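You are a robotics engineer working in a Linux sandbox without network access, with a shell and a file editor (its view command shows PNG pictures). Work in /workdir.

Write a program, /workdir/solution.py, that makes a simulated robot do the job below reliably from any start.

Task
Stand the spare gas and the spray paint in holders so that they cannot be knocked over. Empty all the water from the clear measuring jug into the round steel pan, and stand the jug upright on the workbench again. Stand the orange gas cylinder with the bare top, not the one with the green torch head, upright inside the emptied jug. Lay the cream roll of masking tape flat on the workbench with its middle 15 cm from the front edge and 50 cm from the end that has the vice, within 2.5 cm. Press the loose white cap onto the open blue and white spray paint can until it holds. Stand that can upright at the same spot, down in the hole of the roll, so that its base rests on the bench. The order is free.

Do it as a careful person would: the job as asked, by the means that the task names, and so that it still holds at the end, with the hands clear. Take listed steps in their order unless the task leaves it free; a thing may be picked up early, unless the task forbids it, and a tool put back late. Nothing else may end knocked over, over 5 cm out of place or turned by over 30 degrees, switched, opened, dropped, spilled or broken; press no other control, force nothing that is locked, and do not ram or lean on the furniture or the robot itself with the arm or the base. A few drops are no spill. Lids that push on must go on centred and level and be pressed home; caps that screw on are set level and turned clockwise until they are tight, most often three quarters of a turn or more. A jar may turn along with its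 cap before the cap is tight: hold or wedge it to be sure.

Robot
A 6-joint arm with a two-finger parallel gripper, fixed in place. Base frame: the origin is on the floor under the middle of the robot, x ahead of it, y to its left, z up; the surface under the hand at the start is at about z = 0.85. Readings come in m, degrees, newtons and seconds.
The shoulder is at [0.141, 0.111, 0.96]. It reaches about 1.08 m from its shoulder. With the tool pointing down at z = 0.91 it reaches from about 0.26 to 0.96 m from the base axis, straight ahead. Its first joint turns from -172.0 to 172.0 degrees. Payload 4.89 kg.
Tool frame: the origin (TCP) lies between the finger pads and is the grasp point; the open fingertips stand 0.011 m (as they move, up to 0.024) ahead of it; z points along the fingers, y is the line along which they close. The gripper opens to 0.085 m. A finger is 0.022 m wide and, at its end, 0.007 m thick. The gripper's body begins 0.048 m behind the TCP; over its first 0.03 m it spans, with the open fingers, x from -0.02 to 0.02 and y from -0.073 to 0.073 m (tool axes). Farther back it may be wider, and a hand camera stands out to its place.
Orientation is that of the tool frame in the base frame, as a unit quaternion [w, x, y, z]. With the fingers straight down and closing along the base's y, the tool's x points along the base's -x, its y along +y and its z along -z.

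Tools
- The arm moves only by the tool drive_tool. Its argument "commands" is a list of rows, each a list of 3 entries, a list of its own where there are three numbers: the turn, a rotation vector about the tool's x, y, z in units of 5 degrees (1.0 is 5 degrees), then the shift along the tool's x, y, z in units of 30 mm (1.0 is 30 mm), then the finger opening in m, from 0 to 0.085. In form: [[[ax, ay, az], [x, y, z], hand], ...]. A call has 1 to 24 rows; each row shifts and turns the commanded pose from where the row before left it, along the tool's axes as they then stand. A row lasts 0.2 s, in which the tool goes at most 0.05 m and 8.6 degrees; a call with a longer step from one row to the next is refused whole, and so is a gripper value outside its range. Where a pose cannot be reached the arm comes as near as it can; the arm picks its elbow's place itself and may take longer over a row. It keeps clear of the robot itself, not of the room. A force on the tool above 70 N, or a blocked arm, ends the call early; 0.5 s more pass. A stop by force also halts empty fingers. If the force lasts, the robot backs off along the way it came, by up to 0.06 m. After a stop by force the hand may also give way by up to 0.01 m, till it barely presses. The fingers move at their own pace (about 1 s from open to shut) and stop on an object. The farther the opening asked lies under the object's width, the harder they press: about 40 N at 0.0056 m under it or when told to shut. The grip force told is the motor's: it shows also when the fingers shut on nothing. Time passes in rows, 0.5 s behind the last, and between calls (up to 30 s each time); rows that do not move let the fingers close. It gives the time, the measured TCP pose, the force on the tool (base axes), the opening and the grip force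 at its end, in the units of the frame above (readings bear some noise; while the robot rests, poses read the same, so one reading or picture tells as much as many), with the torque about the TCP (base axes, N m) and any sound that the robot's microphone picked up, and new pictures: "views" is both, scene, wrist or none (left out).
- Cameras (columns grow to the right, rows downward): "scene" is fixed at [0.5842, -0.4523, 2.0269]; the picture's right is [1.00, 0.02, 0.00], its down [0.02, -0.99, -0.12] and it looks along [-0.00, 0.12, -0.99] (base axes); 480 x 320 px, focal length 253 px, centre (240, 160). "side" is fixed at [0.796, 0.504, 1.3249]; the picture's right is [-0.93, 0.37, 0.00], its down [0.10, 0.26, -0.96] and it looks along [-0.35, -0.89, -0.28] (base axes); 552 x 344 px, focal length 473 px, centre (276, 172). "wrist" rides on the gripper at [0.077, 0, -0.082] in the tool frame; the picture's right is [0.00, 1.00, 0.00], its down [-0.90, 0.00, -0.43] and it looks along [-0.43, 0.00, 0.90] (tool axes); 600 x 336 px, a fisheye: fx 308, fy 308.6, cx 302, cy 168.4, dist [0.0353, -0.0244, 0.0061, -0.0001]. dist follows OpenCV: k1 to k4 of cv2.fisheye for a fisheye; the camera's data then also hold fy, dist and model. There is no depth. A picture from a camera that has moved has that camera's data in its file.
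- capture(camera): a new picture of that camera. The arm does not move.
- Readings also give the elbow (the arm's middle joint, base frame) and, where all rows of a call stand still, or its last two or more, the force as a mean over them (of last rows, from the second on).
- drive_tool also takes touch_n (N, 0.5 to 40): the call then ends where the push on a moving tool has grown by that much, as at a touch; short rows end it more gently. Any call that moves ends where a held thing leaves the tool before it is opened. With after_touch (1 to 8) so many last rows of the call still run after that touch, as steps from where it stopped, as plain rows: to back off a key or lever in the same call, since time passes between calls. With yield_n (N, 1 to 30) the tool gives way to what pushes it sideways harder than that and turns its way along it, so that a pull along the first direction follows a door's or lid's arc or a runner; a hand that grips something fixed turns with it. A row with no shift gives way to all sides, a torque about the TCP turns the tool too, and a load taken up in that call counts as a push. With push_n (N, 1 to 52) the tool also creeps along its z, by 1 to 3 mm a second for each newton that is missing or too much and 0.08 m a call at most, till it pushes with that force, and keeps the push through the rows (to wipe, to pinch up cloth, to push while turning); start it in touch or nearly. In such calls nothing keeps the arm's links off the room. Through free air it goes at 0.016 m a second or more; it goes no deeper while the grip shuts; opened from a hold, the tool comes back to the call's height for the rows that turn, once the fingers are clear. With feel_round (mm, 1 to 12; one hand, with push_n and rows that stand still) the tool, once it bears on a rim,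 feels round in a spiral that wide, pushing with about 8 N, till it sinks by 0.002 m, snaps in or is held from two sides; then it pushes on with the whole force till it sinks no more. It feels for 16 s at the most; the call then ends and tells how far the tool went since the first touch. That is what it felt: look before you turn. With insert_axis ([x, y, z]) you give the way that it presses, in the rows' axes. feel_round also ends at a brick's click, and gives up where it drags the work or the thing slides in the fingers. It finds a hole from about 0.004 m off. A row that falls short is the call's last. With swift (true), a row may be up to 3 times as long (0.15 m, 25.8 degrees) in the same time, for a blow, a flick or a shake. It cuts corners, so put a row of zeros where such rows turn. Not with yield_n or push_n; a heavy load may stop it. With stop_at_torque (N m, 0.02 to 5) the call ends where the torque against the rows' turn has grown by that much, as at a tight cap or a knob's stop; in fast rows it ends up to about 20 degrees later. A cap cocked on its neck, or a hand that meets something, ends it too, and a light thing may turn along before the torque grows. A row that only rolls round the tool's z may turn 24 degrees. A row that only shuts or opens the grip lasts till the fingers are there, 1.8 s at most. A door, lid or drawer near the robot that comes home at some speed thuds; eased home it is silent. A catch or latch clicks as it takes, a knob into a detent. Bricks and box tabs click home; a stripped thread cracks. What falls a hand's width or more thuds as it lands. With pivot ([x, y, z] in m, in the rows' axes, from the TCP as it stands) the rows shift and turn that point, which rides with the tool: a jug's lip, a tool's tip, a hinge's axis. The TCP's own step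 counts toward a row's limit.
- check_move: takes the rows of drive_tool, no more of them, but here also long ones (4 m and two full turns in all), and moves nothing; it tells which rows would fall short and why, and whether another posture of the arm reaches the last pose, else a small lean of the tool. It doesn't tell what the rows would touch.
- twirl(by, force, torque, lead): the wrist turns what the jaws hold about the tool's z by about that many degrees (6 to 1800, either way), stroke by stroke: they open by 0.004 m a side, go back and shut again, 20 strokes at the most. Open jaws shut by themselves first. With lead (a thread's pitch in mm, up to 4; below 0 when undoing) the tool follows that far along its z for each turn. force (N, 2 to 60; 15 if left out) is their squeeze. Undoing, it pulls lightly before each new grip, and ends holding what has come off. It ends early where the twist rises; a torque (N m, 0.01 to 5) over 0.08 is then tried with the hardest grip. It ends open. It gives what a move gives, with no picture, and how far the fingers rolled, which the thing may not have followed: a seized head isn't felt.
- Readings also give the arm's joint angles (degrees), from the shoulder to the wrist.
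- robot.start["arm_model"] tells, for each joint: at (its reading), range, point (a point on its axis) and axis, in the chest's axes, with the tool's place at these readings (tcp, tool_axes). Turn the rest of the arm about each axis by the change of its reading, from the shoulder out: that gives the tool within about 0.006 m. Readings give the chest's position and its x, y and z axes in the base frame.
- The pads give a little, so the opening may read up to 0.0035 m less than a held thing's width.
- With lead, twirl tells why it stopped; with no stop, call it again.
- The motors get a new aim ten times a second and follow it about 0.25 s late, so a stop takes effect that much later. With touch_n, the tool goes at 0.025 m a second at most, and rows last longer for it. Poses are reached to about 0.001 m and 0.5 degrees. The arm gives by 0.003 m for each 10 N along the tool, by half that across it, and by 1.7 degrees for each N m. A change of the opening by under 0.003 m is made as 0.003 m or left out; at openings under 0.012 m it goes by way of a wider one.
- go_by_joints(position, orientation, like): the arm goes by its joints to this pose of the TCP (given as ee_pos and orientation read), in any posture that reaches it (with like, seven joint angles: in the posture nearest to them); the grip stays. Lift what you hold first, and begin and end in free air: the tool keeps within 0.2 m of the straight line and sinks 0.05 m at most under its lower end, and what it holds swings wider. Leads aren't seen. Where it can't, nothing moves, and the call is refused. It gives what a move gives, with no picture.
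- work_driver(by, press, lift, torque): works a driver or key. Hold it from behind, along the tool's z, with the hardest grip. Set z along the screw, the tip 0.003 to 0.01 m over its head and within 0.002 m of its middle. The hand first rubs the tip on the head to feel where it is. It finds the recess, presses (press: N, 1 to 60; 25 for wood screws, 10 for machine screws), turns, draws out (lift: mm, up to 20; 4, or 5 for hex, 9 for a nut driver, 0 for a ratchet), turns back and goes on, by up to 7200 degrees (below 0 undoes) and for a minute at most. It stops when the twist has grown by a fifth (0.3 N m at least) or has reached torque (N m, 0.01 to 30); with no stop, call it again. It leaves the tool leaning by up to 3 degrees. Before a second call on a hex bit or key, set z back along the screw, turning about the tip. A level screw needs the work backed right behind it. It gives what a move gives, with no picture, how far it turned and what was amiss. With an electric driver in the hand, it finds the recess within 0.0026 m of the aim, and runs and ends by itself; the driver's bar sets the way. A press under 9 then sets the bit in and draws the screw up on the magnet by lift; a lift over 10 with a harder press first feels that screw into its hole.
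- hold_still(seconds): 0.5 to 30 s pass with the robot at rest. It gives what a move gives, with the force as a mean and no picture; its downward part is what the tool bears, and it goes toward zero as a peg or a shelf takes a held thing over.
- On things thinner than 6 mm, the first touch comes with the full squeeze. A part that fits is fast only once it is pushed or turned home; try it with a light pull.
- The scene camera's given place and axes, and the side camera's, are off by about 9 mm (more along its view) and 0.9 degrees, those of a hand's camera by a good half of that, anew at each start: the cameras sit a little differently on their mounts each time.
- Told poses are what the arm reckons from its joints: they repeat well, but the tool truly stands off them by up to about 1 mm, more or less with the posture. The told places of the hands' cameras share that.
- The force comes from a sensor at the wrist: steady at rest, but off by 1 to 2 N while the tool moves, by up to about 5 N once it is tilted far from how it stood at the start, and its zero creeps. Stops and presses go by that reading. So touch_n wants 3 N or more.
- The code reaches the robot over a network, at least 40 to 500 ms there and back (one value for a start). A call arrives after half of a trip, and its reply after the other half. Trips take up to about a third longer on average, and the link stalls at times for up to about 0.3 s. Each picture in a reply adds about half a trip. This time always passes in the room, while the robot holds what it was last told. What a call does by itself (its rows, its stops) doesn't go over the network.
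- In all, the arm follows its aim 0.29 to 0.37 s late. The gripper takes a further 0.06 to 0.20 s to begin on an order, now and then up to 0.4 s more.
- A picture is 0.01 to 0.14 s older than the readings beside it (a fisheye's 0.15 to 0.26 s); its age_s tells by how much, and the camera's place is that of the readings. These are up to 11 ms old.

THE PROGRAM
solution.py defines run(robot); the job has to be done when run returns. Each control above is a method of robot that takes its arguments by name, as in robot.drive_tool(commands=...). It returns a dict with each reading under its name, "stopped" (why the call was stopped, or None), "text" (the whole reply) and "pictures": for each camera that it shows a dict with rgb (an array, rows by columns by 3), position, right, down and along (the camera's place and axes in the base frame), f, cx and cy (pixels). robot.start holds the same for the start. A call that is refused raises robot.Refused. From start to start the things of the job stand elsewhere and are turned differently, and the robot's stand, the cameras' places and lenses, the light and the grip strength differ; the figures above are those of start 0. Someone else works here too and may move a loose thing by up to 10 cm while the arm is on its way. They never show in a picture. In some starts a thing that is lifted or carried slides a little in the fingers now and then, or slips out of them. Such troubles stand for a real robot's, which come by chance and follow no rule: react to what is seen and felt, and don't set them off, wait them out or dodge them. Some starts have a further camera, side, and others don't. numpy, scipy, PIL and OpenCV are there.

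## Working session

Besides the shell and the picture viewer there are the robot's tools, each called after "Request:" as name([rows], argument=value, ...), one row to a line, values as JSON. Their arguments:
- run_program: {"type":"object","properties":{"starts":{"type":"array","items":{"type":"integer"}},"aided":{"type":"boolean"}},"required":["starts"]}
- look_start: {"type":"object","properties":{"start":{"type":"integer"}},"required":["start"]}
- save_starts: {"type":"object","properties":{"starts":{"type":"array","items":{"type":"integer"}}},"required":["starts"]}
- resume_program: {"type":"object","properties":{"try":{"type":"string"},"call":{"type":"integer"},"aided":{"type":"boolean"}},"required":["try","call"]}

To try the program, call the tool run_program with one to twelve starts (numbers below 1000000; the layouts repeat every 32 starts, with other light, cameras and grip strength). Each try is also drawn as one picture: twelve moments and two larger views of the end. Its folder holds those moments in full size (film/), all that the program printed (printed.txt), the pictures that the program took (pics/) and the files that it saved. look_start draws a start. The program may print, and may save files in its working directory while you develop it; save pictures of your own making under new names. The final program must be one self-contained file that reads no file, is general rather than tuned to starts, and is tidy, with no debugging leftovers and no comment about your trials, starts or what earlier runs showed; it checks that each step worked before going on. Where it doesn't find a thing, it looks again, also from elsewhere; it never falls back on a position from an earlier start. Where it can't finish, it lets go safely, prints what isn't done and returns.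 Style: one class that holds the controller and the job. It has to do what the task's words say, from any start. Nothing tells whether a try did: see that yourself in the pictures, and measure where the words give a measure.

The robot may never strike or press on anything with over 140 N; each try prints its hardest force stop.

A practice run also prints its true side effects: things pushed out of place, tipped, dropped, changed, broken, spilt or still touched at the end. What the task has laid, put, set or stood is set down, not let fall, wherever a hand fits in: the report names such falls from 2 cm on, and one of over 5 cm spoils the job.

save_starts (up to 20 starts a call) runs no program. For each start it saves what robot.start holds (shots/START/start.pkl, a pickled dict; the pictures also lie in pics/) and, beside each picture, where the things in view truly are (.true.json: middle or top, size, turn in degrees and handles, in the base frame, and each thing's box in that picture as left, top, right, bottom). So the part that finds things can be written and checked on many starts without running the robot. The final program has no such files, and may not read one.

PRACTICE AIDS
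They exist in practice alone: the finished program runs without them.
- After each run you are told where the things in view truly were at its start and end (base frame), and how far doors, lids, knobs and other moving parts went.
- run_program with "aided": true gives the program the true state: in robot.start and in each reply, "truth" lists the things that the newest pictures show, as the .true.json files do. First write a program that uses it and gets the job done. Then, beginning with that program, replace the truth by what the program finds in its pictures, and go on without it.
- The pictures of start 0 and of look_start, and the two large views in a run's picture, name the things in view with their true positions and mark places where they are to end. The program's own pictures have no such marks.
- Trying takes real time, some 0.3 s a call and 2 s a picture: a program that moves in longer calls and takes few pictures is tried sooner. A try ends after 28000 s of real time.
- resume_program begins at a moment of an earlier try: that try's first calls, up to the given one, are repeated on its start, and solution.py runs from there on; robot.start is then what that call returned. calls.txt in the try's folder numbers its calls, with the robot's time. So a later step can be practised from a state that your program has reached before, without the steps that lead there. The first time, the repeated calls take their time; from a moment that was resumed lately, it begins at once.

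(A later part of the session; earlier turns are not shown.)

```bash
cd /workdir && ls dev && wc -l dev/*.py solution.py && cat dev/build.sh && cat dev/p0_head.py
```

```text
base0.py
build.sh
cam.py
e1.py
e2.py
e3.py
e4.py
p0_head.py
p1_ctrl.py
p2_arm.py
p3_plan.py
p4_eyes.py
p4_truth.py
p5_find.py
p6_job.py
p9_dev.py
simworld.py
    58 dev/base0.py
    60 dev/cam.py
    20 dev/e1.py
    32 dev/e2.py
    26 dev/e3.py
    30 dev/e4.py
   183 dev/p0_head.py
   108 dev/p1_ctrl.py
   167 dev/p2_arm.py
    64 dev/p3_plan.py
   146 dev/p4_eyes.py
    93 dev/p4_truth.py
   191 dev/p5_find.py
   333 dev/p6_job.py
    54 dev/p9_dev.py
    23 dev/simworld.py
  1246 solution.py
  2834 total
#!/bin/sh
# build.sh dev | final
cd /workdir/dev
cat p0_head.py p1_ctrl.py p2_arm.py p3_plan.py p4_eyes.py p5_find.py p6_job.py > ../solution.py
[ "$1" = dev ] && cat p9_dev.py >> ../solution.py
python3 -c "import ast;ast.parse(open('/workdir/solution.py').read())"; wc -l ../solution.py
"""Workbench job: empty the jug and stand the gas cylinder in it; lay the tape, stand the capped can in it.

Lengths are in metres and angles in degrees. Poses are 4 x 4 matrices in the base frame. Heights of
things are counted from the bench top.
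"""
import collections
import itertools
import math
from types import SimpleNamespace

import cv2
import numpy as np
from scipy.optimize import least_squares
from scipy.spatial.transform import Rotation

BENCH_Z = 0.85
BENCH_LENGTH, BENCH_DEPTH = 1.8, 0.8
SPOT = (0.50, 0.15)             # the roll's place: from the vice end, from the front edge
OPEN = 0.085
UP = np.array([0.0, 0.0, 1.0])

# Outer radius and height of each thing.
SIZE = {"gas": (0.0365, 0.276), "can": (0.033, 0.179), "cap": (0.033, 0.051),
        "tape": (0.056, 0.025), "pan": (0.116, 0.100), "jug": (0.059, 0.145)}
HANDLE = 0.095                  # from the jug's axis to its handle bar; the jug's x points to the spout
LIP = np.array([0.071, 0.0, 0.145])
CAP_SEAT = 0.1475               # height of the cap's lower edge when it is home
CLUTTER_HEIGHT = 0.125
JUG_WEIGHT, CAN_WEIGHT = 1.5, 4.5       # newtons
ON_SPOT, IN_JUG = 0.015, 0.025  # how far the roll may be from its place, the cylinder from the jug's axis
TRIES = 5                       # for each part of the job

# How things look. PATCHES: rings of radius and height that show a colour (weight > 0) or don't.
# PROFILE: radius and height along the outline. RIMS: circles that show as edges from above.
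GREY, PALE, ORANGE, GREEN, WOOD = range(5)
PATCHES = {
    "gas": [(0.022, 0.222, ORANGE, 0.6), (0.022, 0.19, ORANGE, 0.4), (0.05, 0.24, ORANGE, -0.4), (0.01, 0.3, GREEN, -2.0)],
    "can": [(0.005, 0.175, GREY, 0.3), (0.013, 0.16, GREY, 0.3), (0.026, 0.15, GREY, 0.4), (0.043, 0.15, GREY, -0.7)],
    "cap": [(0.012, 0.051, PALE, 0.3), (0.026, 0.051, PALE, 0.4), (0.02, 0.051, GREY, 0.3), (0.045, 0.045, PALE, -0.9)],
    "tape": [(0.047, 0.025, PALE, 1.0), (0.027, 0.025, PALE, -0.5), (0.068, 0.02, PALE, -0.5)],
    "pan": [(0.04, 0.1, GREY, 0.3), (0.08, 0.1, GREY, 0.3), (0.106, 0.1, GREY, 0.4), (0.128, 0.1, GREY, -0.7)],
    "jug": [(0.02, 0.02, GREY, 0.4), (0.04, 0.02, GREY, 0.6), (0.075, 0.02, GREY, -0.8)]}
PROFILE = {"gas": [(0.0365, 0.0), (0.0365, 0.222), (0.0345, 0.234), (0.029, 0.245), (0.02, 0.253), (0.012, 0.257)],
           "can": [(0.033, 0.0), (0.033, 0.145), (0.027, 0.156), (0.016, 0.165)],
           "cap": [(0.033, 0.0), (0.033, 0.047), (0.03, 0.051)]}
RIMS = {"gas": [(0.012, 0.276)], "can": [(0.033, 0.145), (0.016, 0.165)], "cap": [(0.0315, 0.05)],
        "tape": [(0.056, 0.025), (0.038, 0.025)], "pan": [(0.115, 0.1)], "jug": [(0.0485, 0.003)]}
CLEAR_EDGES = {"pan": 0.5, "gas": 0.6, "tape": 0.7, "cap": 0.8, "jug": 0.33, "can": 0.48}   # least score of a find
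MAY_TOUCH = {"gas": ("jug",), "jug": ("gas",), "can": ("tape", "cap"), "tape": ("can", "cap"), "cap": ("can", "tape"), "pan": ()}

# Views over the bench: along the front edge from the robot, inward, distance, slant, turn.
ROUND = [(-0.48, 0.24, 0.52, 10, 0), (-0.25, 0.44, 0.55, 20, -50), (0.0, 0.17, 0.5, 5, 0),
         (0.05, 0.5, 0.55, 22, 0), (0.3, 0.44, 0.55, 20, 50), (0.45, 0.17, 0.5, 5, 0)]


def turn(axis, degrees):
    """Rotation matrices about a base axis, for one angle or an array of them."""
    angle = np.radians(np.asarray(degrees, float))
    vectors = angle.reshape(-1, 1) * np.eye(3)["xyz".index(axis)]
    return Rotation.from_rotvec(vectors).as_matrix().reshape(angle.shape + (3, 3))


def pose(position, rotation=np.eye(3)):
    position, rotation = np.asarray(position, float), np.asarray(rotation, float)
    out = np.zeros(np.broadcast_shapes(position.shape[:-1], rotation.shape[:-2]) + (4, 4))
    out[..., :3, :3], out[..., :3, 3], out[..., 3, 3] = rotation, position, 1.0
    return out


def shifted(poses, offset):
    return pose(poses[..., :3, 3] + offset, poses[..., :3, :3])


def upright(frame, height=0.0):
    """The frame of a thing that stands plumb under this one, at a height above the bench."""
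    return pose([frame[0, 3], frame[1, 3], BENCH_Z + height], turn("z", bearing(frame[:3, 0])))


def backed(poses, distance):
    """Tool poses drawn back along the fingers."""
    return shifted(poses, -distance * poses[..., :3, 2])


def aim(azimuth, lean=0.0):
    """Tool orientation that leans from straight down toward an azimuth, the camera on the near side."""
    return turn("z", azimuth) @ turn("y", -np.asarray(lean, float)) @ np.diag([-1.0, 1.0, -1.0])


def heading(degrees):
    angle = np.radians(degrees)
    return np.stack([np.cos(angle), np.sin(angle), np.zeros_like(angle)], -1)


def bearing(vector):
    vector = np.asarray(vector)
    return np.degrees(np.arctan2(vector[..., 1], vector[..., 0]))


def wrap(degrees):
    return (degrees + 180.0) % 360.0 - 180.0


def norm(vectors):
    return np.linalg.norm(vectors, axis=-1)


def dot(a, b):
    return np.sum(a * b, axis=-1)


def apply(poses, points):
    """Points (n, 3) carried by poses (..., 4, 4), as (..., n, 3)."""
    return np.asarray(points) @ np.swapaxes(poses[..., :3, :3], -1, -2) + poses[..., None, :3, 3]


def circle(radius, height, count):
    return radius * heading(np.arange(count) * 360.0 / count) + height * UP


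def between(a, b, shares):
    """Poses on the straight way from a to b."""
    shares = np.asarray(shares, float)[:, None]
    twist = Rotation.from_matrix(a[:3, :3].T @ b[:3, :3]).as_rotvec()
    return pose(a[:3, 3] + shares * (b[:3, 3] - a[:3, 3]), a[:3, :3] @ Rotation.from_rotvec(shares * twist).as_matrix())


def gaps(poses):
    """Distances and angles from each pose of a path to the next."""
    relative = np.swapaxes(poses[:-1, :3, :3], 1, 2) @ poses[1:, :3, :3]
    return norm(np.diff(poses[:, :3, 3], axis=0)), np.degrees(Rotation.from_matrix(relative).magnitude())


def resample(poses, step, degrees, ease=0):
    """A path cut into steps of at most this length and angle, gathering speed over `ease` steps."""
    distance, angle = gaps(poses)
    run = np.r_[0.0, np.cumsum(np.maximum(np.maximum(distance / step, angle / degrees), 1e-9))]
    for count in itertools.count(max(1, math.ceil(run[-1]))):
        index = np.arange(count)
        speed = np.minimum(1.0, (np.minimum(index, index[::-1]) + 1.0) / (ease + 1.0))
        if speed.sum() >= run[-1]:
            break
    place = np.interp(np.cumsum(speed) * run[-1] / speed.sum(), run, np.arange(len(run)))
    first = np.minimum(place.astype(int), len(run) - 2)
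    share = (place - first)[:, None]
    a, b = poses[first], poses[first + 1]
    twist = Rotation.from_matrix(np.swapaxes(a[:, :3, :3], 1, 2) @ b[:, :3, :3]).as_rotvec()
    return pose(a[:, :3, 3] + share * (b[:, :3, 3] - a[:, :3, 3]),
                a[:, :3, :3] @ Rotation.from_rotvec(share * twist).as_matrix())


def ramp(value, zero, one):
    return np.clip((value - zero) / (one - zero), 0.0, 1.0)


def grid(xs, ys):
    """Points of the plane z = 0, as (len(xs), len(ys), 3)."""
    return np.stack(np.meshgrid(xs, ys, [0.0], indexing="ij"), -1)[:, :, 0]


def project(view, points):
    """Where points (..., 3) appear in a view, in pixels."""
    local = (points - view.place[:3, 3]) @ view.place[:3, :3]
    radius = np.hypot(local[..., 0], local[..., 1]) + 1e-9
    angle = np.minimum(np.arctan2(radius, local[..., 2]), 1.5)
    spread = np.tan(angle) if view.lens is None else angle * np.polyval(view.lens, angle ** 2)
    return local[..., :2] * (spread / radius)[..., None] * view.focal + view.centre


def sample(image, pixels):
    """An image's values at pixels (..., 2); zero outside of it."""
    flat = pixels.reshape(-1, 2).astype(np.float32)
    rows = np.pad(flat, ((0, -len(flat) % 1024), (0, 0))).reshape(-1, 1024, 2)
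    values = cv2.remap(image, rows, None, cv2.INTER_LINEAR).reshape(-1, *image.shape[2:])
    return values[:len(flat)].reshape(pixels.shape[:-1] + image.shape[2:])


def spaced(line, count):
    """Points at even distances along a line of points, and the line's direction at each."""
    run = np.r_[0.0, np.cumsum(norm(np.diff(line, axis=0)))]
    ends = np.stack([np.interp(np.linspace(0.0, run[-1], count + 1), run, column) for column in line.T], -1)
    return (ends[1:] + ends[:-1]) / 2, np.diff(ends, axis=0)
```

```bash
cd /workdir && cat dev/p1_ctrl.py dev/p2_arm.py
```

```text
class Job:
    """The arm's controller, its eyes, and the job."""

    def __init__(self, robot):
        self.robot = robot
        self.state = robot.start
        self.arm = self.read_arm_model()
        self.aimed = self.measured()        # the commanded tool pose
        self.opening = OPEN                 # the commanded finger opening
        self.mount = np.eye(4)              # the hand's camera as it truly sits, in the frame told for it
        self.grains, self.matches = [], []  # marks on the bench in each view, and those seen twice
        self.rounds = 0                     # how often it has looked over the whole bench
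        self.wood = {}                      # the bench's colour in the hand's camera (True) and the fixed one
        self.front = None                   # frame on the front edge next to the robot: y inward
        self.bench = None                   # frame at the front corner by the vice: x along the front, y inward
        self.things = {}                    # name -> frame at the middle of its foot
        self.clutter = np.zeros((0, 4))     # other bulky things, as posts
        self.litter = np.zeros((0, 3))      # points of the bench that aren't bare
        self.held = None                    # name of the thing in the hand
        self.grip = None                    # the tool's pose in the frame of the held thing
        self.way = None                     # how the last thing was approached
        self.tare = 0.0                     # the load read before it was gripped
        self.missed = []                    # tool poses at which a grip came to nothing
        self.emptied = self.capped = False

    # ------------------------------------------------------------------ moving

    def measured(self):
        w, x, y, z = self.state["orientation"]
        return pose(self.state["ee_pos"], Rotation.from_quat([x, y, z, w]).as_matrix())

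    def send(self, poses, touch=None):
        """One call of at most 24 rows. True if it ended at a touch; other stops raise."""
        steps = np.linalg.inv(np.concatenate([[self.aimed], poses[:-1]])) @ poses
        turns = Rotation.from_matrix(steps[:, :3, :3]).as_rotvec(degrees=True) / 5.0
        rows = [[t.tolist(), s.tolist(), float(self.opening)] for t, s in zip(turns, steps[:, :3, 3] / 0.03)]
        self.state = self.robot.drive_tool(commands=rows, **({"touch_n": touch} if touch else {}))
        stopped, short = self.state["stopped"], "out of reach" in self.state["text"]
        self.aimed = self.measured() if stopped or short else poses[-1]
        if stopped and "left the tool" in stopped and self.held:
            name, self.held = self.held, None
            self.things[name] = upright(self.aimed @ np.linalg.inv(self.grip))
            raise RuntimeError(f"the {name} slipped out of the fingers")
        if short or stopped and not (touch and "as much as was asked" in stopped):
            raise RuntimeError(stopped or "the arm fell short of a pose")
        return bool(stopped)

    def follow(self, path, step=0.04, degrees=8.0, ease=2, touch=None, rest=0):
        """Drive along a path from the commanded pose, easing in and out of each call."""
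        path = np.concatenate([[self.aimed], path])
        rows = resample(path, step, degrees)
        calls = math.ceil(len(rows) / (22 - ease - rest))
        for index, part in enumerate(np.array_split(rows, calls)):
            part = resample(np.concatenate([[self.aimed], part]), step * 1.001, degrees * 1.001, ease)
            if index == calls - 1:
                part = np.concatenate([part, np.repeat(part[-1:], rest, axis=0)])
            if self.send(part, touch):
                return True
        return False

    def move(self, target, step=0.02, **options):
        return self.follow(target[None], step, **options)

    def align(self, target):
        """A short, exact move: it starts from the measured pose, so that no drift is carried along."""
        self.aimed = self.measured()
        self.move(target, 0.015, ease=1, rest=2)

    def feel(self, target, force=4.0, expected=0.0):
        """A slow move that ends at a touch. Returns how far short of the target it ended.

        A touch that comes earlier than expected counts only if a second one follows at the same place.
        """
        short = np.inf
        while self.move(target, 0.004, degrees=2.0, ease=0, touch=force):
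            before, short = short, norm(self.aimed[:3, 3] - target[:3, 3])
            if short <= expected or before - short < 0.002:
                return short
        return 0.0

    def fingers(self, opening):
        self.opening = opening
        self.send(self.aimed[None])

    def weigh(self):
        """The downward load on the tool."""
        self.state = self.robot.hold_still(seconds=0.6)
        return -self.state["force"][2]

    def travel(self, target, without=()):
        """Go to a pose over and around all that stands on the bench."""
        load = (self.held, self.grip) if self.held else None
        width = self.state["opening"] if self.held else max(self.opening, self.state["opening"])
        path = self.route(self.aimed, target, width, load, without)
        if path is None:
            raise RuntimeError("no free way for the arm")
        if self.held == "jug" and not self.emptied:
            self.follow(path[1:], 0.02, 4.0, ease=4, rest=1)
        else:
            self.follow(path[1:], 0.022 if self.held else 0.045, 7.0, rest=2)

    def rise(self, height):
        """Go straight up, as far as the arm reaches."""
        poses = shifted(self.aimed, np.linspace(0.0, height, 11)[:, None] * UP)
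        reachable = np.logical_and.accumulate(self.posture(poses).slack[1:] > -2.0)
        if height > 0.01 and reachable.any():
            self.move(poses[1:][reachable][-1], 0.015 if self.held else 0.03, rest=1)

    # ------------------------------------------------------------------ the arm's geometry

    def read_arm_model(self):
        """Link lengths and joint ranges from the robot's own description."""
        start = self.robot.start
        model = start["arm_model"]
        point, axis = np.array(model["point"]), np.array(model["axis"])
        across = axis[1]

        def span(a, b):
            return norm(b - a - ((b - a) @ across) * across)

        return SimpleNamespace(
            base=np.array(start["chest position"]) + [point[0, 0], point[0, 1], point[1, 2]],
            upper=span(point[1], point[3]), fore=span(point[3], point[4]),
            side=(point[6] - point[0]) @ across, wrist=abs((point[6] - point[5]) @ axis[5]),
            tool=(np.array(model["tcp"]) - point[5]) @ axis[6],
            limits=np.delete(np.array(model["range"]), 2, axis=0))

    def posture(self, poses):
        """Joint angles and link places for tool poses, elbow up and wrist behind the tool.

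        `slack` tells, in degrees, how far the posture is from a joint limit or a singular pose.
        """
        arm = self.arm
        fingers = poses[..., :3, 2]
        wrist = poses[..., :3, 3] - arm.tool * fingers
        offset = wrist - arm.base
        radius = np.maximum(norm(offset[..., :2]), arm.side + 1e-6)
        pan = bearing(offset) - np.degrees(np.arcsin(arm.side / radius))
        out, across = heading(pan), heading(pan + 90.0)
        bend = np.degrees(np.arccos(np.clip(dot(fingers, across), -1, 1)))
        link = np.cross(fingers, across)
        link /= norm(link)[..., None] + 1e-9
        ahead, above = dot(offset - arm.wrist * link, out), (offset - arm.wrist * link)[..., 2]
        cosine = (ahead ** 2 + above ** 2 - arm.upper ** 2 - arm.fore ** 2) / (2 * arm.upper * arm.fore)
        elbow = np.arccos(np.clip(cosine, -1, 1))
        shoulder = np.arctan2(ahead, above) - np.arctan2(arm.fore * np.sin(elbow), arm.upper + arm.fore * np.cos(elbow))
        pitch = np.degrees(shoulder + elbow + np.arctan2(link[..., 2], dot(link, out)))
        tool_x = poses[..., :3, 0]
        roll = np.degrees(np.arctan2(dot(np.cross(-link, tool_x), fingers), dot(-link, tool_x)))
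        joints = np.stack([pan, np.degrees(shoulder), np.degrees(elbow), pitch, bend, roll], -1)
        slack = np.minimum(joints - arm.limits[:, 0], arm.limits[:, 1] - joints).min(-1) - 4.0
        slack = np.minimum.reduce([slack, joints[..., 2] - 14.0, bend - 15.0, 143.0 - bend, (radius - 0.22) * 300.0])
        joint = arm.base + arm.upper * (np.sin(shoulder)[..., None] * out + np.cos(shoulder)[..., None] * UP)
        return SimpleNamespace(joints=joints, slack=slack, elbow=joint, wrist=wrist, link=link, across=across)

    def spheres(self, poses, opening):
        """Balls that cover the arm and the hand: their centres, their radii, and the posture's slack."""
        arm, at = self.arm, self.posture(poses)
        knee = at.wrist - arm.wrist * at.link
        fore_end = knee - arm.side * at.across
        balls = [(arm.base + share * (at.elbow - arm.base) + 0.138 * at.across, 0.068) for share in (0.4, 0.6, 0.8, 1.0)]
        balls += [(at.elbow + share * (fore_end - at.elbow), 0.066 - 0.02 * share) for share in np.linspace(0, 1, 8)]
        balls += [(fore_end - 0.025 * at.across, 0.047), (fore_end + 0.065 * at.across, 0.045), (knee, 0.046),
                  (knee - 0.03 * at.link, 0.05), (knee + 0.05 * at.link, 0.045)]
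        half = opening / 2
        hand = [(0, 0, -arm.tool - 0.03, 0.05), (0, 0, -arm.tool + 0.02, 0.048), (0, 0, -0.17, 0.046),
                (0, 0, -0.125, 0.044), (0, 0, -0.085, 0.04), (0.082, 0, -0.094, 0.032), (0.055, 0, -0.125, 0.025)]
        for side in (-1, 1):
            hand += [(0, side * (half + 0.002), 0.006, 0.013), (0, side * (half + 0.008), -0.015, 0.016),
                     (0, side * (half + 0.017), -0.036, 0.019), (0, side * (0.043 + 0.2 * half), -0.07, 0.022)]
        hand = np.array(hand)
        centres = np.concatenate([np.stack([c for c, _ in balls], -2), apply(poses, hand[:, :3])], -2)
        return centres, np.r_[[r for _, r in balls], hand[:, 3]], at.slack

    def posts(self, without=()):
        """All that stands on the bench as upright cylinders: rows of x, y, radius, top."""
        rows = [self.clutter]
        for name, place in self.things.items():
            if name in without or name == self.held:
                continue
            radius, height = SIZE[name]
            rows.append([[place[0, 3], place[1, 3], radius, place[2, 3] + height]])
            if name == "jug":
                for along, width in ((0.05, 0.022), (-0.07, 0.014), (-HANDLE + 0.004, 0.016)):
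                    rows.append([[*apply(place, [[along, 0, 0]])[0, :2], width, place[2, 3] + height]])
        return np.concatenate(rows)

    @staticmethod
    def distance_to(posts, centres, radii):
        """Least distance of the balls (..., n, 3) from the posts."""
        least = np.full(centres.shape[:-2], 1.0)
        for x, y, radius, top in posts:
            beside = np.hypot(centres[..., 0] - x, centres[..., 1] - y) - radius
            over = centres[..., 2] - top
            gap = np.where((beside > 0) & (over > 0), np.hypot(beside, over), np.maximum(beside, over))
            least = np.minimum(least, (gap - radii).min(-1))
        return least

    @staticmethod
    def hull(name):
        """Points on a thing's surface, in its own frame."""
        radius, height = SIZE[name]
        levels = np.linspace(0, height, 2 + int(height / 0.04))
        if name != "jug":
            return np.concatenate([circle(radius, level, 10) for level in levels])
        rings = [circle(0.05 + (radius - 0.05) * level / height, level, 10) for level in np.linspace(0, height, 7)]
        return np.concatenate(rings + [[LIP, [-HANDLE - 0.008, 0, 0.025], [-HANDLE - 0.008, 0, 0.13]]])

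    def room(self, poses, opening, without=(), load=None, extra=None):
        """Clearance and joint slack at tool poses; `load` is a thing's name and the tool's pose in its frame."""
        centres, radii, slack = self.spheres(poses, opening)
        posts = self.posts(without) if extra is None else np.concatenate([self.posts(without), extra])
        clear = np.minimum(self.distance_to(posts, centres, radii),
                           (centres[..., :-8, 2] - radii[:-8] - BENCH_Z).min(-1) + 0.01)
        if load is not None:
            points = apply(poses @ np.linalg.inv(load[1]), self.hull(load[0]))
            clear = np.minimum(clear, self.distance_to(posts, points, 0.0))
        return clear, slack

    @staticmethod
    def strain(clear, slack):
        """Cost of being near things or joint limits; infinite where a pose will not do."""
        cost = (np.maximum(0.0, 0.05 - clear) / 0.025) ** 2 + (np.maximum(0.0, 20.0 - slack) / 15.0) ** 2
        return np.where((clear > 0.006) & (slack > 0.0), cost, np.inf)

    def cost(self, stations, opening, **context):
        """Worst strain over a few stations, each an array of poses with one entry per choice."""
        return np.max([self.strain(*self.room(poses, opening, **context)) for poses in stations], axis=0)

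    def radial(self, position):
        """The azimuth in which the tool points straight away from the arm's base at this place."""
        offset = np.asarray(position)[..., :2] - self.arm.base[:2]
        return bearing(offset) - np.degrees(np.arcsin(np.minimum(1.0, self.arm.side / norm(offset))))

    def sweep(self, a, b, winding):
        """Poses that swing round the arm's base from a to b, turning about the vertical on the way."""
        shares = np.linspace(0, 1, 25)
        from_a, from_b = a[:3, 3] - self.arm.base, b[:3, 3] - self.arm.base
        swing = wrap(bearing(from_b) - bearing(from_a))
        radius = np.interp(shares, [0, 1], [norm(from_a[:2]), norm(from_b[:2])])
        position = self.arm.base + radius[:, None] * heading(bearing(from_a) + shares * swing)
        position[:, 2] = np.interp(shares, [0, 1], [a[2, 3], b[2, 3]])
        change = b[:3, :3] @ a[:3, :3].T
        yaw = math.degrees(math.atan2(change[1, 0] - change[0, 1], change[0, 0] + change[1, 1]))
        yaw = swing + wrap(yaw - swing) + 360.0 * winding
        rest = between(a, pose(b[:3, 3], turn("z", -yaw) @ b[:3, :3]), shares)
        return pose(position, turn("z", shares * yaw) @ rest[:, :3, :3])

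    def route(self, a, b, opening, load=None, without=()):
        """The best way from a to b that goes up, across and down, or None."""
        best, least = None, np.inf
        context = dict(load=load, without=without)
        allowed = min(0.012, self.room(np.array([a, b]), opening, **context)[0].min() - 0.002)
        low, high = sorted((a[2, 3], b[2, 3]))
        levels = np.r_[np.arange(high, 1.45, 0.04), np.arange(high - 0.08, low, -0.08), low]
        for winding, level, draw in itertools.product((0, -1, 1), levels, (0.0, 0.1, 0.2)):
            detour = 4.0 * abs(level - high) + 3.0 * draw + abs(winding)
            if detour >= least:
                continue
            tops = []
            for end in (a, b):
                outward = end[:2, 3] - self.arm.base[:2]
                inward = -outward / norm(outward) * np.clip(norm(outward) - 0.5, 0.0, draw)
                tops.append(shifted(end, [*inward, level - end[2, 3]]))
            path = np.concatenate([[a], self.sweep(*tops, winding), [b]])
            path = np.concatenate([[a], resample(path, 0.02, 6.0)])
            at = self.posture(path)
            if at.slack[1:].min() < min(0.0, at.slack[0] - 0.5) or np.abs(np.diff(at.joints, axis=0)).max() > 30.0:
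                continue
            clear = self.room(path, opening, **context)[0]
            cost = detour + 0.25 * np.sum((np.maximum(0.0, 0.07 - clear) / 0.03) ** 2)
            if clear.min() >= allowed and cost < least:
                best, least = path, cost
        return best
```

```bash
cd /workdir && cat dev/p3_plan.py dev/p4_eyes.py
```

```text
    # ------------------------------------------------------------------ choosing grips and places

    def grips(self, name):
        """Ways to take a thing: tool poses in its frame, where the approach to each begins, and a cost."""
        if name == "jug":
            azimuth = np.array([90.0, -90.0])
            tool = pose(np.array([-HANDLE, 0, 0.094]) - 0.007 * heading(azimuth), aim(azimuth, 60.0))
            return SimpleNamespace(tool=tool, near=shifted(tool, -0.05 * heading(azimuth)), opening=0.034,
                                   width=0.0105, lift=0.12, cost=np.zeros(2))
        azimuth, lean, side = (a.ravel() for a in np.meshgrid(
            np.arange(0.0, 360.0, 15.0), {"gas": [62.0], "tape": [0.0, 15.0, 30.0], "can": [0.0, 15.0]}.get(name, [0.0]),
            [-1.0, 1.0] if name in ("tape", "rim") else [0.0]))
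        wall, height, back, opening, width = {
            "gas": (0.0, 0.206, 0.085, OPEN, 0.070), "can": (0.0, 0.139, 0.075, OPEN, 0.066),
            "cap": (0.0, 0.029, 0.06, OPEN, 0.066), "tape": (0.047, 0.028, 0.05, 0.045, 0.019),
            "rim": (0.0565, 0.128, 0.06, 0.034, 0.005)}[name]
        position = wall * side[:, None] * heading(azimuth + 90.0) + height * UP
        cost = 0.0 * lean if name == "gas" else lean / 15.0
        if name == "rim":
            cost = np.where(abs(abs(wrap(bearing(position))) - 95.0) < 40.0, 0.0, np.inf)
        tool = pose(position, aim(azimuth, lean))
        near = backed(tool, back) if name == "gas" else shifted(tool, back * UP)
        return SimpleNamespace(tool=tool, near=near, opening=opening, width=width, lift=0.18 if name == "gas" else 0.06, cost=cost)

    def grip_costs(self, name, kind, frames, without=()):
        """Cost of each grip of this kind on a thing that stands at each of the frames, as (frames, grips)."""
        ways = self.grips(kind)
        if name == "cap" and self.apart("cap", "can") < 0.02:
            without = ("can",)
        tool, near = frames[:, None] @ ways.tool, frames[:, None] @ ways.near
        cost = self.cost([tool, near, shifted(near, 0.06 * UP), shifted(tool, ways.lift * UP)], ways.opening,
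                         without=(name, *without))
        roll = self.posture(tool).joints[..., 5]
        return cost + ways.cost + (roll / 120.0) ** 2

    def plan_pour(self, grip):
        """Tool poses that tip the jug over the pan, the lip as low as the arm allows, and their cost."""
        pan = self.things["pan"][:3, 3]
        tilts = np.array([0.0, 20.0, 35.0, 50.0, 65.0, 80.0, 95.0, 108.0])
        lowest = SIZE["pan"][1] + np.array([0.195, 0.175, 0.135, 0.095, 0.065, 0.045, 0.04, 0.04])
        rises = np.arange(0.0, 0.141, 0.02)
        square = self.radial(pan) - bearing(grip[:3, 2])
        swing, drift, draw = (a.ravel() for a in np.meshgrid(np.arange(-45.0, 46.0, 15.0), [-30.0, 0.0, 30.0], [0.0, 0.025, 0.045]))
        azimuth = (square + swing)[:, None] + drift[:, None] * (tilts - 60.0) / 108.0
        spot = pan - draw[:, None, None] * heading(self.radial(pan)) - 0.025 * heading(azimuth)

        def tool_poses(spot, height, azimuth, tilt):
            attitude = turn("z", azimuth) @ turn("y", tilt)
            return pose(spot + height[..., None] * UP - attitude @ LIP, attitude) @ grip

        poses = tool_poses(spot[:, :, None], lowest[:, None] + rises, azimuth[:, :, None], tilts[:, None])
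        clear, slack = self.room(poses, 0.012, without=("jug",))
        points = apply(poses @ np.linalg.inv(grip), self.hull("jug"))
        clear = np.minimum(clear, self.distance_to(self.posts(("jug",)), points, 0.0) + 0.012)
        costs = self.strain(clear - 0.006, slack) + (rises / 0.06) ** 2 * np.where(tilts > 40.0, 1.0, 0.2)[:, None]
        worst = costs.min(-1)
        total = 0.5 * (worst.max(-1) + worst.mean(-1)) + (draw / 0.04) ** 2 + (swing / 60.0) ** 2 + (drift / 60.0) ** 2
        best = np.argmin(total)
        fine = np.arange(0.0, tilts[-1] + 1.0, 2.0)
        heights = lowest + rises[costs[best].argmin(-1)]
        path = tool_poses(np.stack([np.interp(fine, tilts, column) for column in spot[best].T], -1),
                          np.interp(fine, tilts, heights), np.interp(fine, tilts, azimuth[best]), fine)
        return SimpleNamespace(path=path, tilts=fine, heights=heights, cost=total[best])

    # ------------------------------------------------------------------ pictures

    def make_view(self, picture):
        """A picture with its camera, its colours as logarithms, and a mask of what the hand doesn't hide."""
        axes = Rotation.from_matrix(np.column_stack([picture["right"], picture["down"], picture["along"]])).as_matrix()
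        on_hand = picture.get("model") == "fisheye"
        view = SimpleNamespace(
            told=pose(picture["position"], axes), on_hand=on_hand,
            focal=np.array([picture["f"], picture.get("fy", picture["f"])]),
            centre=np.array([picture["cx"], picture["cy"]]) - 0.5,
            lens=np.r_[np.array(picture["dist"])[::-1], 1.0] if on_hand else None,
            grey=cv2.cvtColor(picture["rgb"], cv2.COLOR_RGB2GRAY))
        view.place = view.told @ self.mount if on_hand else view.told
        red, green, blue = np.moveaxis(np.log(cv2.GaussianBlur(picture["rgb"].astype(np.float32), (0, 0), 0.7) + 6.0), -1, 0)
        view.tone = np.dstack([(red + green + blue) / 3.0, red - green, green - blue])
        view.seen = np.zeros(view.grey.shape, np.float32)
        view.seen[3:-3, 3:-3] = 1.0
        for points in self.hiding(on_hand):
            cv2.fillConvexPoly(view.seen, cv2.convexHull(project(view, points).round().astype(np.int32)), 0.0)
        return view

    def hiding(self, on_hand):
        """Clouds of points that cover the parts of the robot in a camera's way."""
        tool, half = self.measured(), self.state["opening"] / 2
        if not on_hand:
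            centres, radii, _ = self.spheres(tool, 2 * half)
            return [centre + circle(radius + 0.025, 0.0, 12) for centre, radius in zip(centres, radii)]
        tip = 0.026 - 0.3 * half
        boxes = [((-0.013, 0.013), (side * (half - 0.003), side * (half + 0.016)), (tip - 0.04, tip)) for side in (-1, 1)]
        boxes += [((-0.02, 0.021), (side * 0.8 * half, side * (half + 0.034)), (-0.06, tip - 0.04)) for side in (-1, 1)]
        boxes += [((-0.02, 0.021), (-0.04, 0.04), (-0.06, -0.046))]
        clouds = [apply(tool, list(itertools.product(*box))) for box in boxes]
        if self.held in ("can", "cap", "gas"):
            clouds.append(apply(tool @ np.linalg.inv(self.grip), self.hull(self.held) * [1.12, 1.12, 1.0]))
        return clouds

    def calibrate(self, views):
        """Find how the hand's camera truly sits, from the grain of the bench in these and all earlier such views."""
        plane = apply(self.front, grid(np.arange(-0.8, 0.8, 0.0013), np.arange(0.0, BENCH_DEPTH, 0.0013)))
        sift = cv2.SIFT_create(contrastThreshold=0.008)
        for view in views:
            pixels = project(view, plane)
            steep = (view.place[2, 3] - BENCH_Z) / norm(plane - view.place[:3, 3]) > 0.55
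            mask = cv2.erode(((sample(view.seen, pixels) > 0.99) & steep).astype(np.uint8), np.ones((9, 9)))
            points, marks = sift.detectAndCompute(sample(view.grey, pixels), mask)
            if len(points) < 2:
                continue
            at = sample(plane.astype(np.float32), np.array([point.pt for point in points]))
            new = SimpleNamespace(told=view.told, marks=marks, at=at, rays=(at - view.place[:3, 3]) @ view.place[:3, :3])
            for old in self.grains:
                same = [(best.queryIdx, best.trainIdx) for best, second in cv2.BFMatcher().knnMatch(new.marks, old.marks, k=2)
                        if best.distance < 0.75 * second.distance and norm(at[best.queryIdx] - old.at[best.trainIdx]) < 0.03]
                self.matches += [((new.told, old.told), (new.rays[a], old.rays[b])) for a, b in same[::1 + len(same) // 150]]
            self.grains.append(new)
        if len(self.matches) < 30:
            return
        places, rays = (np.array(column) for column in zip(*self.matches))

        def mount(values):
            return pose(values[:3], Rotation.from_rotvec(values[3:]).as_matrix())

        def misfit(values):
            moved = places @ mount(values)
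            start, way = moved[..., :3, 3], (moved[..., :3, :3] @ rays[..., None])[..., 0]
            hits = start + way * (BENCH_Z - start[..., 2:]) / way[..., 2:]
            return np.r_[1000.0 * (hits[:, 0, :2] - hits[:, 1, :2]).ravel(), values / 0.01]

        values = np.zeros(6)
        for loss in ("soft_l1", "cauchy"):
            values = least_squares(misfit, values, loss=loss, f_scale=0.5, x_scale=0.01).x
        self.mount = mount(values)
        for view in views:
            view.place = view.told @ self.mount

    # ------------------------------------------------------------------ finding the bench

    @staticmethod
    def mean_over(views, images, points):
        """The mean of some images of the views at the points (n, m, 3), over m and over what is seen."""
        pixels = [project(view, points) for view in views]
        total = sum(sample(image * view.seen, at).sum(1) for view, image, at in zip(views, images, pixels))
        return total / (sum(sample(view.seen, at).sum(1) for view, at in zip(views, pixels)) + 0.2 * points.shape[1])

    def find_front(self, views, azimuths, distances, depth):
        """A frame on the bench's front edge, next to the robot: the line with wood beyond it and floor before it."""
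        warmth = [view.tone[..., 1] + 2.0 * view.tone[..., 2] for view in views]
        warmth = [np.clip(image - np.percentile(image, 80), -0.25, 0.0) + 0.125 for image in warmth]
        foot = np.r_[self.arm.base[:2], BENCH_Z]
        step = distances[1] - distances[0]
        kernel = np.repeat([1.0, 0.0, -1.0], [round(depth / step), 1, round(depth / step)])
        lines = grid(np.arange(-0.6, 0.6, 0.02), distances).swapaxes(0, 1)
        scores = np.array([np.convolve(self.mean_over(views, warmth, apply(pose(foot, turn("z", azimuth - 90.0)), lines)), kernel, "valid")
                           for azimuth in azimuths])
        which, where = np.unravel_index(np.argmax(scores), scores.shape)
        return pose(foot + distances[where + len(kernel) // 2] * heading(azimuths[which]), turn("z", azimuths[which] - 90.0))

    def covered(self, views, points):
        """Which of these points of the bench show neither bare wood nor one of the job's things."""
        sums = 0.0
        for view in views:
            free = np.ones_like(view.seen)
            for name, place in self.things.items():
                outline = project(view, apply(place, self.hull(name) * [1.2, 1.2, 1.03]))
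                cv2.fillConvexPoly(free, cv2.convexHull(outline.round().astype(np.int32)), 0.0)
            sums += sample(self.colours(view) * free[..., None], project(view, points))
        return sums[..., WOOD] < 0.3 * sums[..., -1] - 0.1

    def find_corner(self, views):
        """The frame at the front corner of the end that has the vice, with x along the bench."""
        along = np.arange(-1.2, 1.2, 0.004)
        strip = apply(self.front, grid(along, np.arange(0.02, 0.11, 0.01)))
        steel = self.covered(views, strip)
        bare = ~self.covered(views, strip + 0.2 * self.front[:3, 1])
        vice = along[np.argmax(np.convolve(steel.mean(1) * bare.mean(1), np.ones(35), "same"))]
        ends = vice + np.r_[-np.arange(0.05, 0.45, 0.001), np.arange(0.05, 0.45, 0.001)]
        outward = np.sign(ends - vice)
        lines = apply(self.front, grid(ends, np.arange(0.02, BENCH_DEPTH, 0.01)))
        total, count = 0.0, 30.0
        for view in views:
            inner, outer = (project(view, lines + side * outward[:, None, None] * self.front[:3, 0]) for side in (-0.003, 0.003))
            over = (ends - (view.place[:3, 3] - self.front[:3, 3]) @ self.front[:3, 0]) * outward > 0.0
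            seen = sample(view.seen, inner) * sample(view.seen, outer) * over[:, None]
            step = norm((sample(view.tone, inner) - sample(view.tone, outer)) * [1.0, 2.0, 2.0])
            total += (seen * np.log1p(step / 0.05) * sample(self.colours(view), inner)[..., WOOD]).sum(1)
            count += seen.sum(1)
        best = np.argmax(total / count)
        if (total / count)[best] < 0.8:
            raise RuntimeError("can't make out the bench's end by the vice")
        return shifted(self.front, ends[best] * self.front[:3, 0]) @ np.diag([-outward[best], 1.0, 1.0, 1.0])

    def map_clutter(self, views):
        """Note where other things lie on the bench; the bulky ones become posts to keep clear of."""
        cell, overhang = 0.01, 12
        points = apply(self.bench, grid(np.arange(0.015, BENCH_LENGTH, cell), np.arange(0.015 - overhang * cell, BENCH_DEPTH - 0.01, cell)))
        other = self.covered(views, points[:, overhang:]).astype(np.uint8)
        self.litter = points[:, overhang:][cv2.morphologyEx(other, cv2.MORPH_OPEN, np.ones((3, 3))) > 0]
        bulky = cv2.morphologyEx(cv2.morphologyEx(other, cv2.MORPH_CLOSE, np.ones((3, 3))), cv2.MORPH_OPEN, np.ones((7, 7)))
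        bulky = np.pad(bulky, ((0, 0), (overhang, 0)), "edge") * (norm(points[..., :2] - self.arm.base[:2]) < 1.25)
        depth = cell * cv2.distanceTransform(np.pad(bulky, 1), cv2.DIST_L2, 5)[1:-1, 1:-1].ravel()
        points, posts = points.reshape(-1, 3), []
        while depth.any():
            middle, radius = points[np.argmax(depth)], depth.max() + 0.02
            posts.append([middle[0], middle[1], radius, BENCH_Z + CLUTTER_HEIGHT])
            depth = depth * (norm(points - middle) > radius)
        self.clutter = np.reshape(posts, (-1, 4))
```

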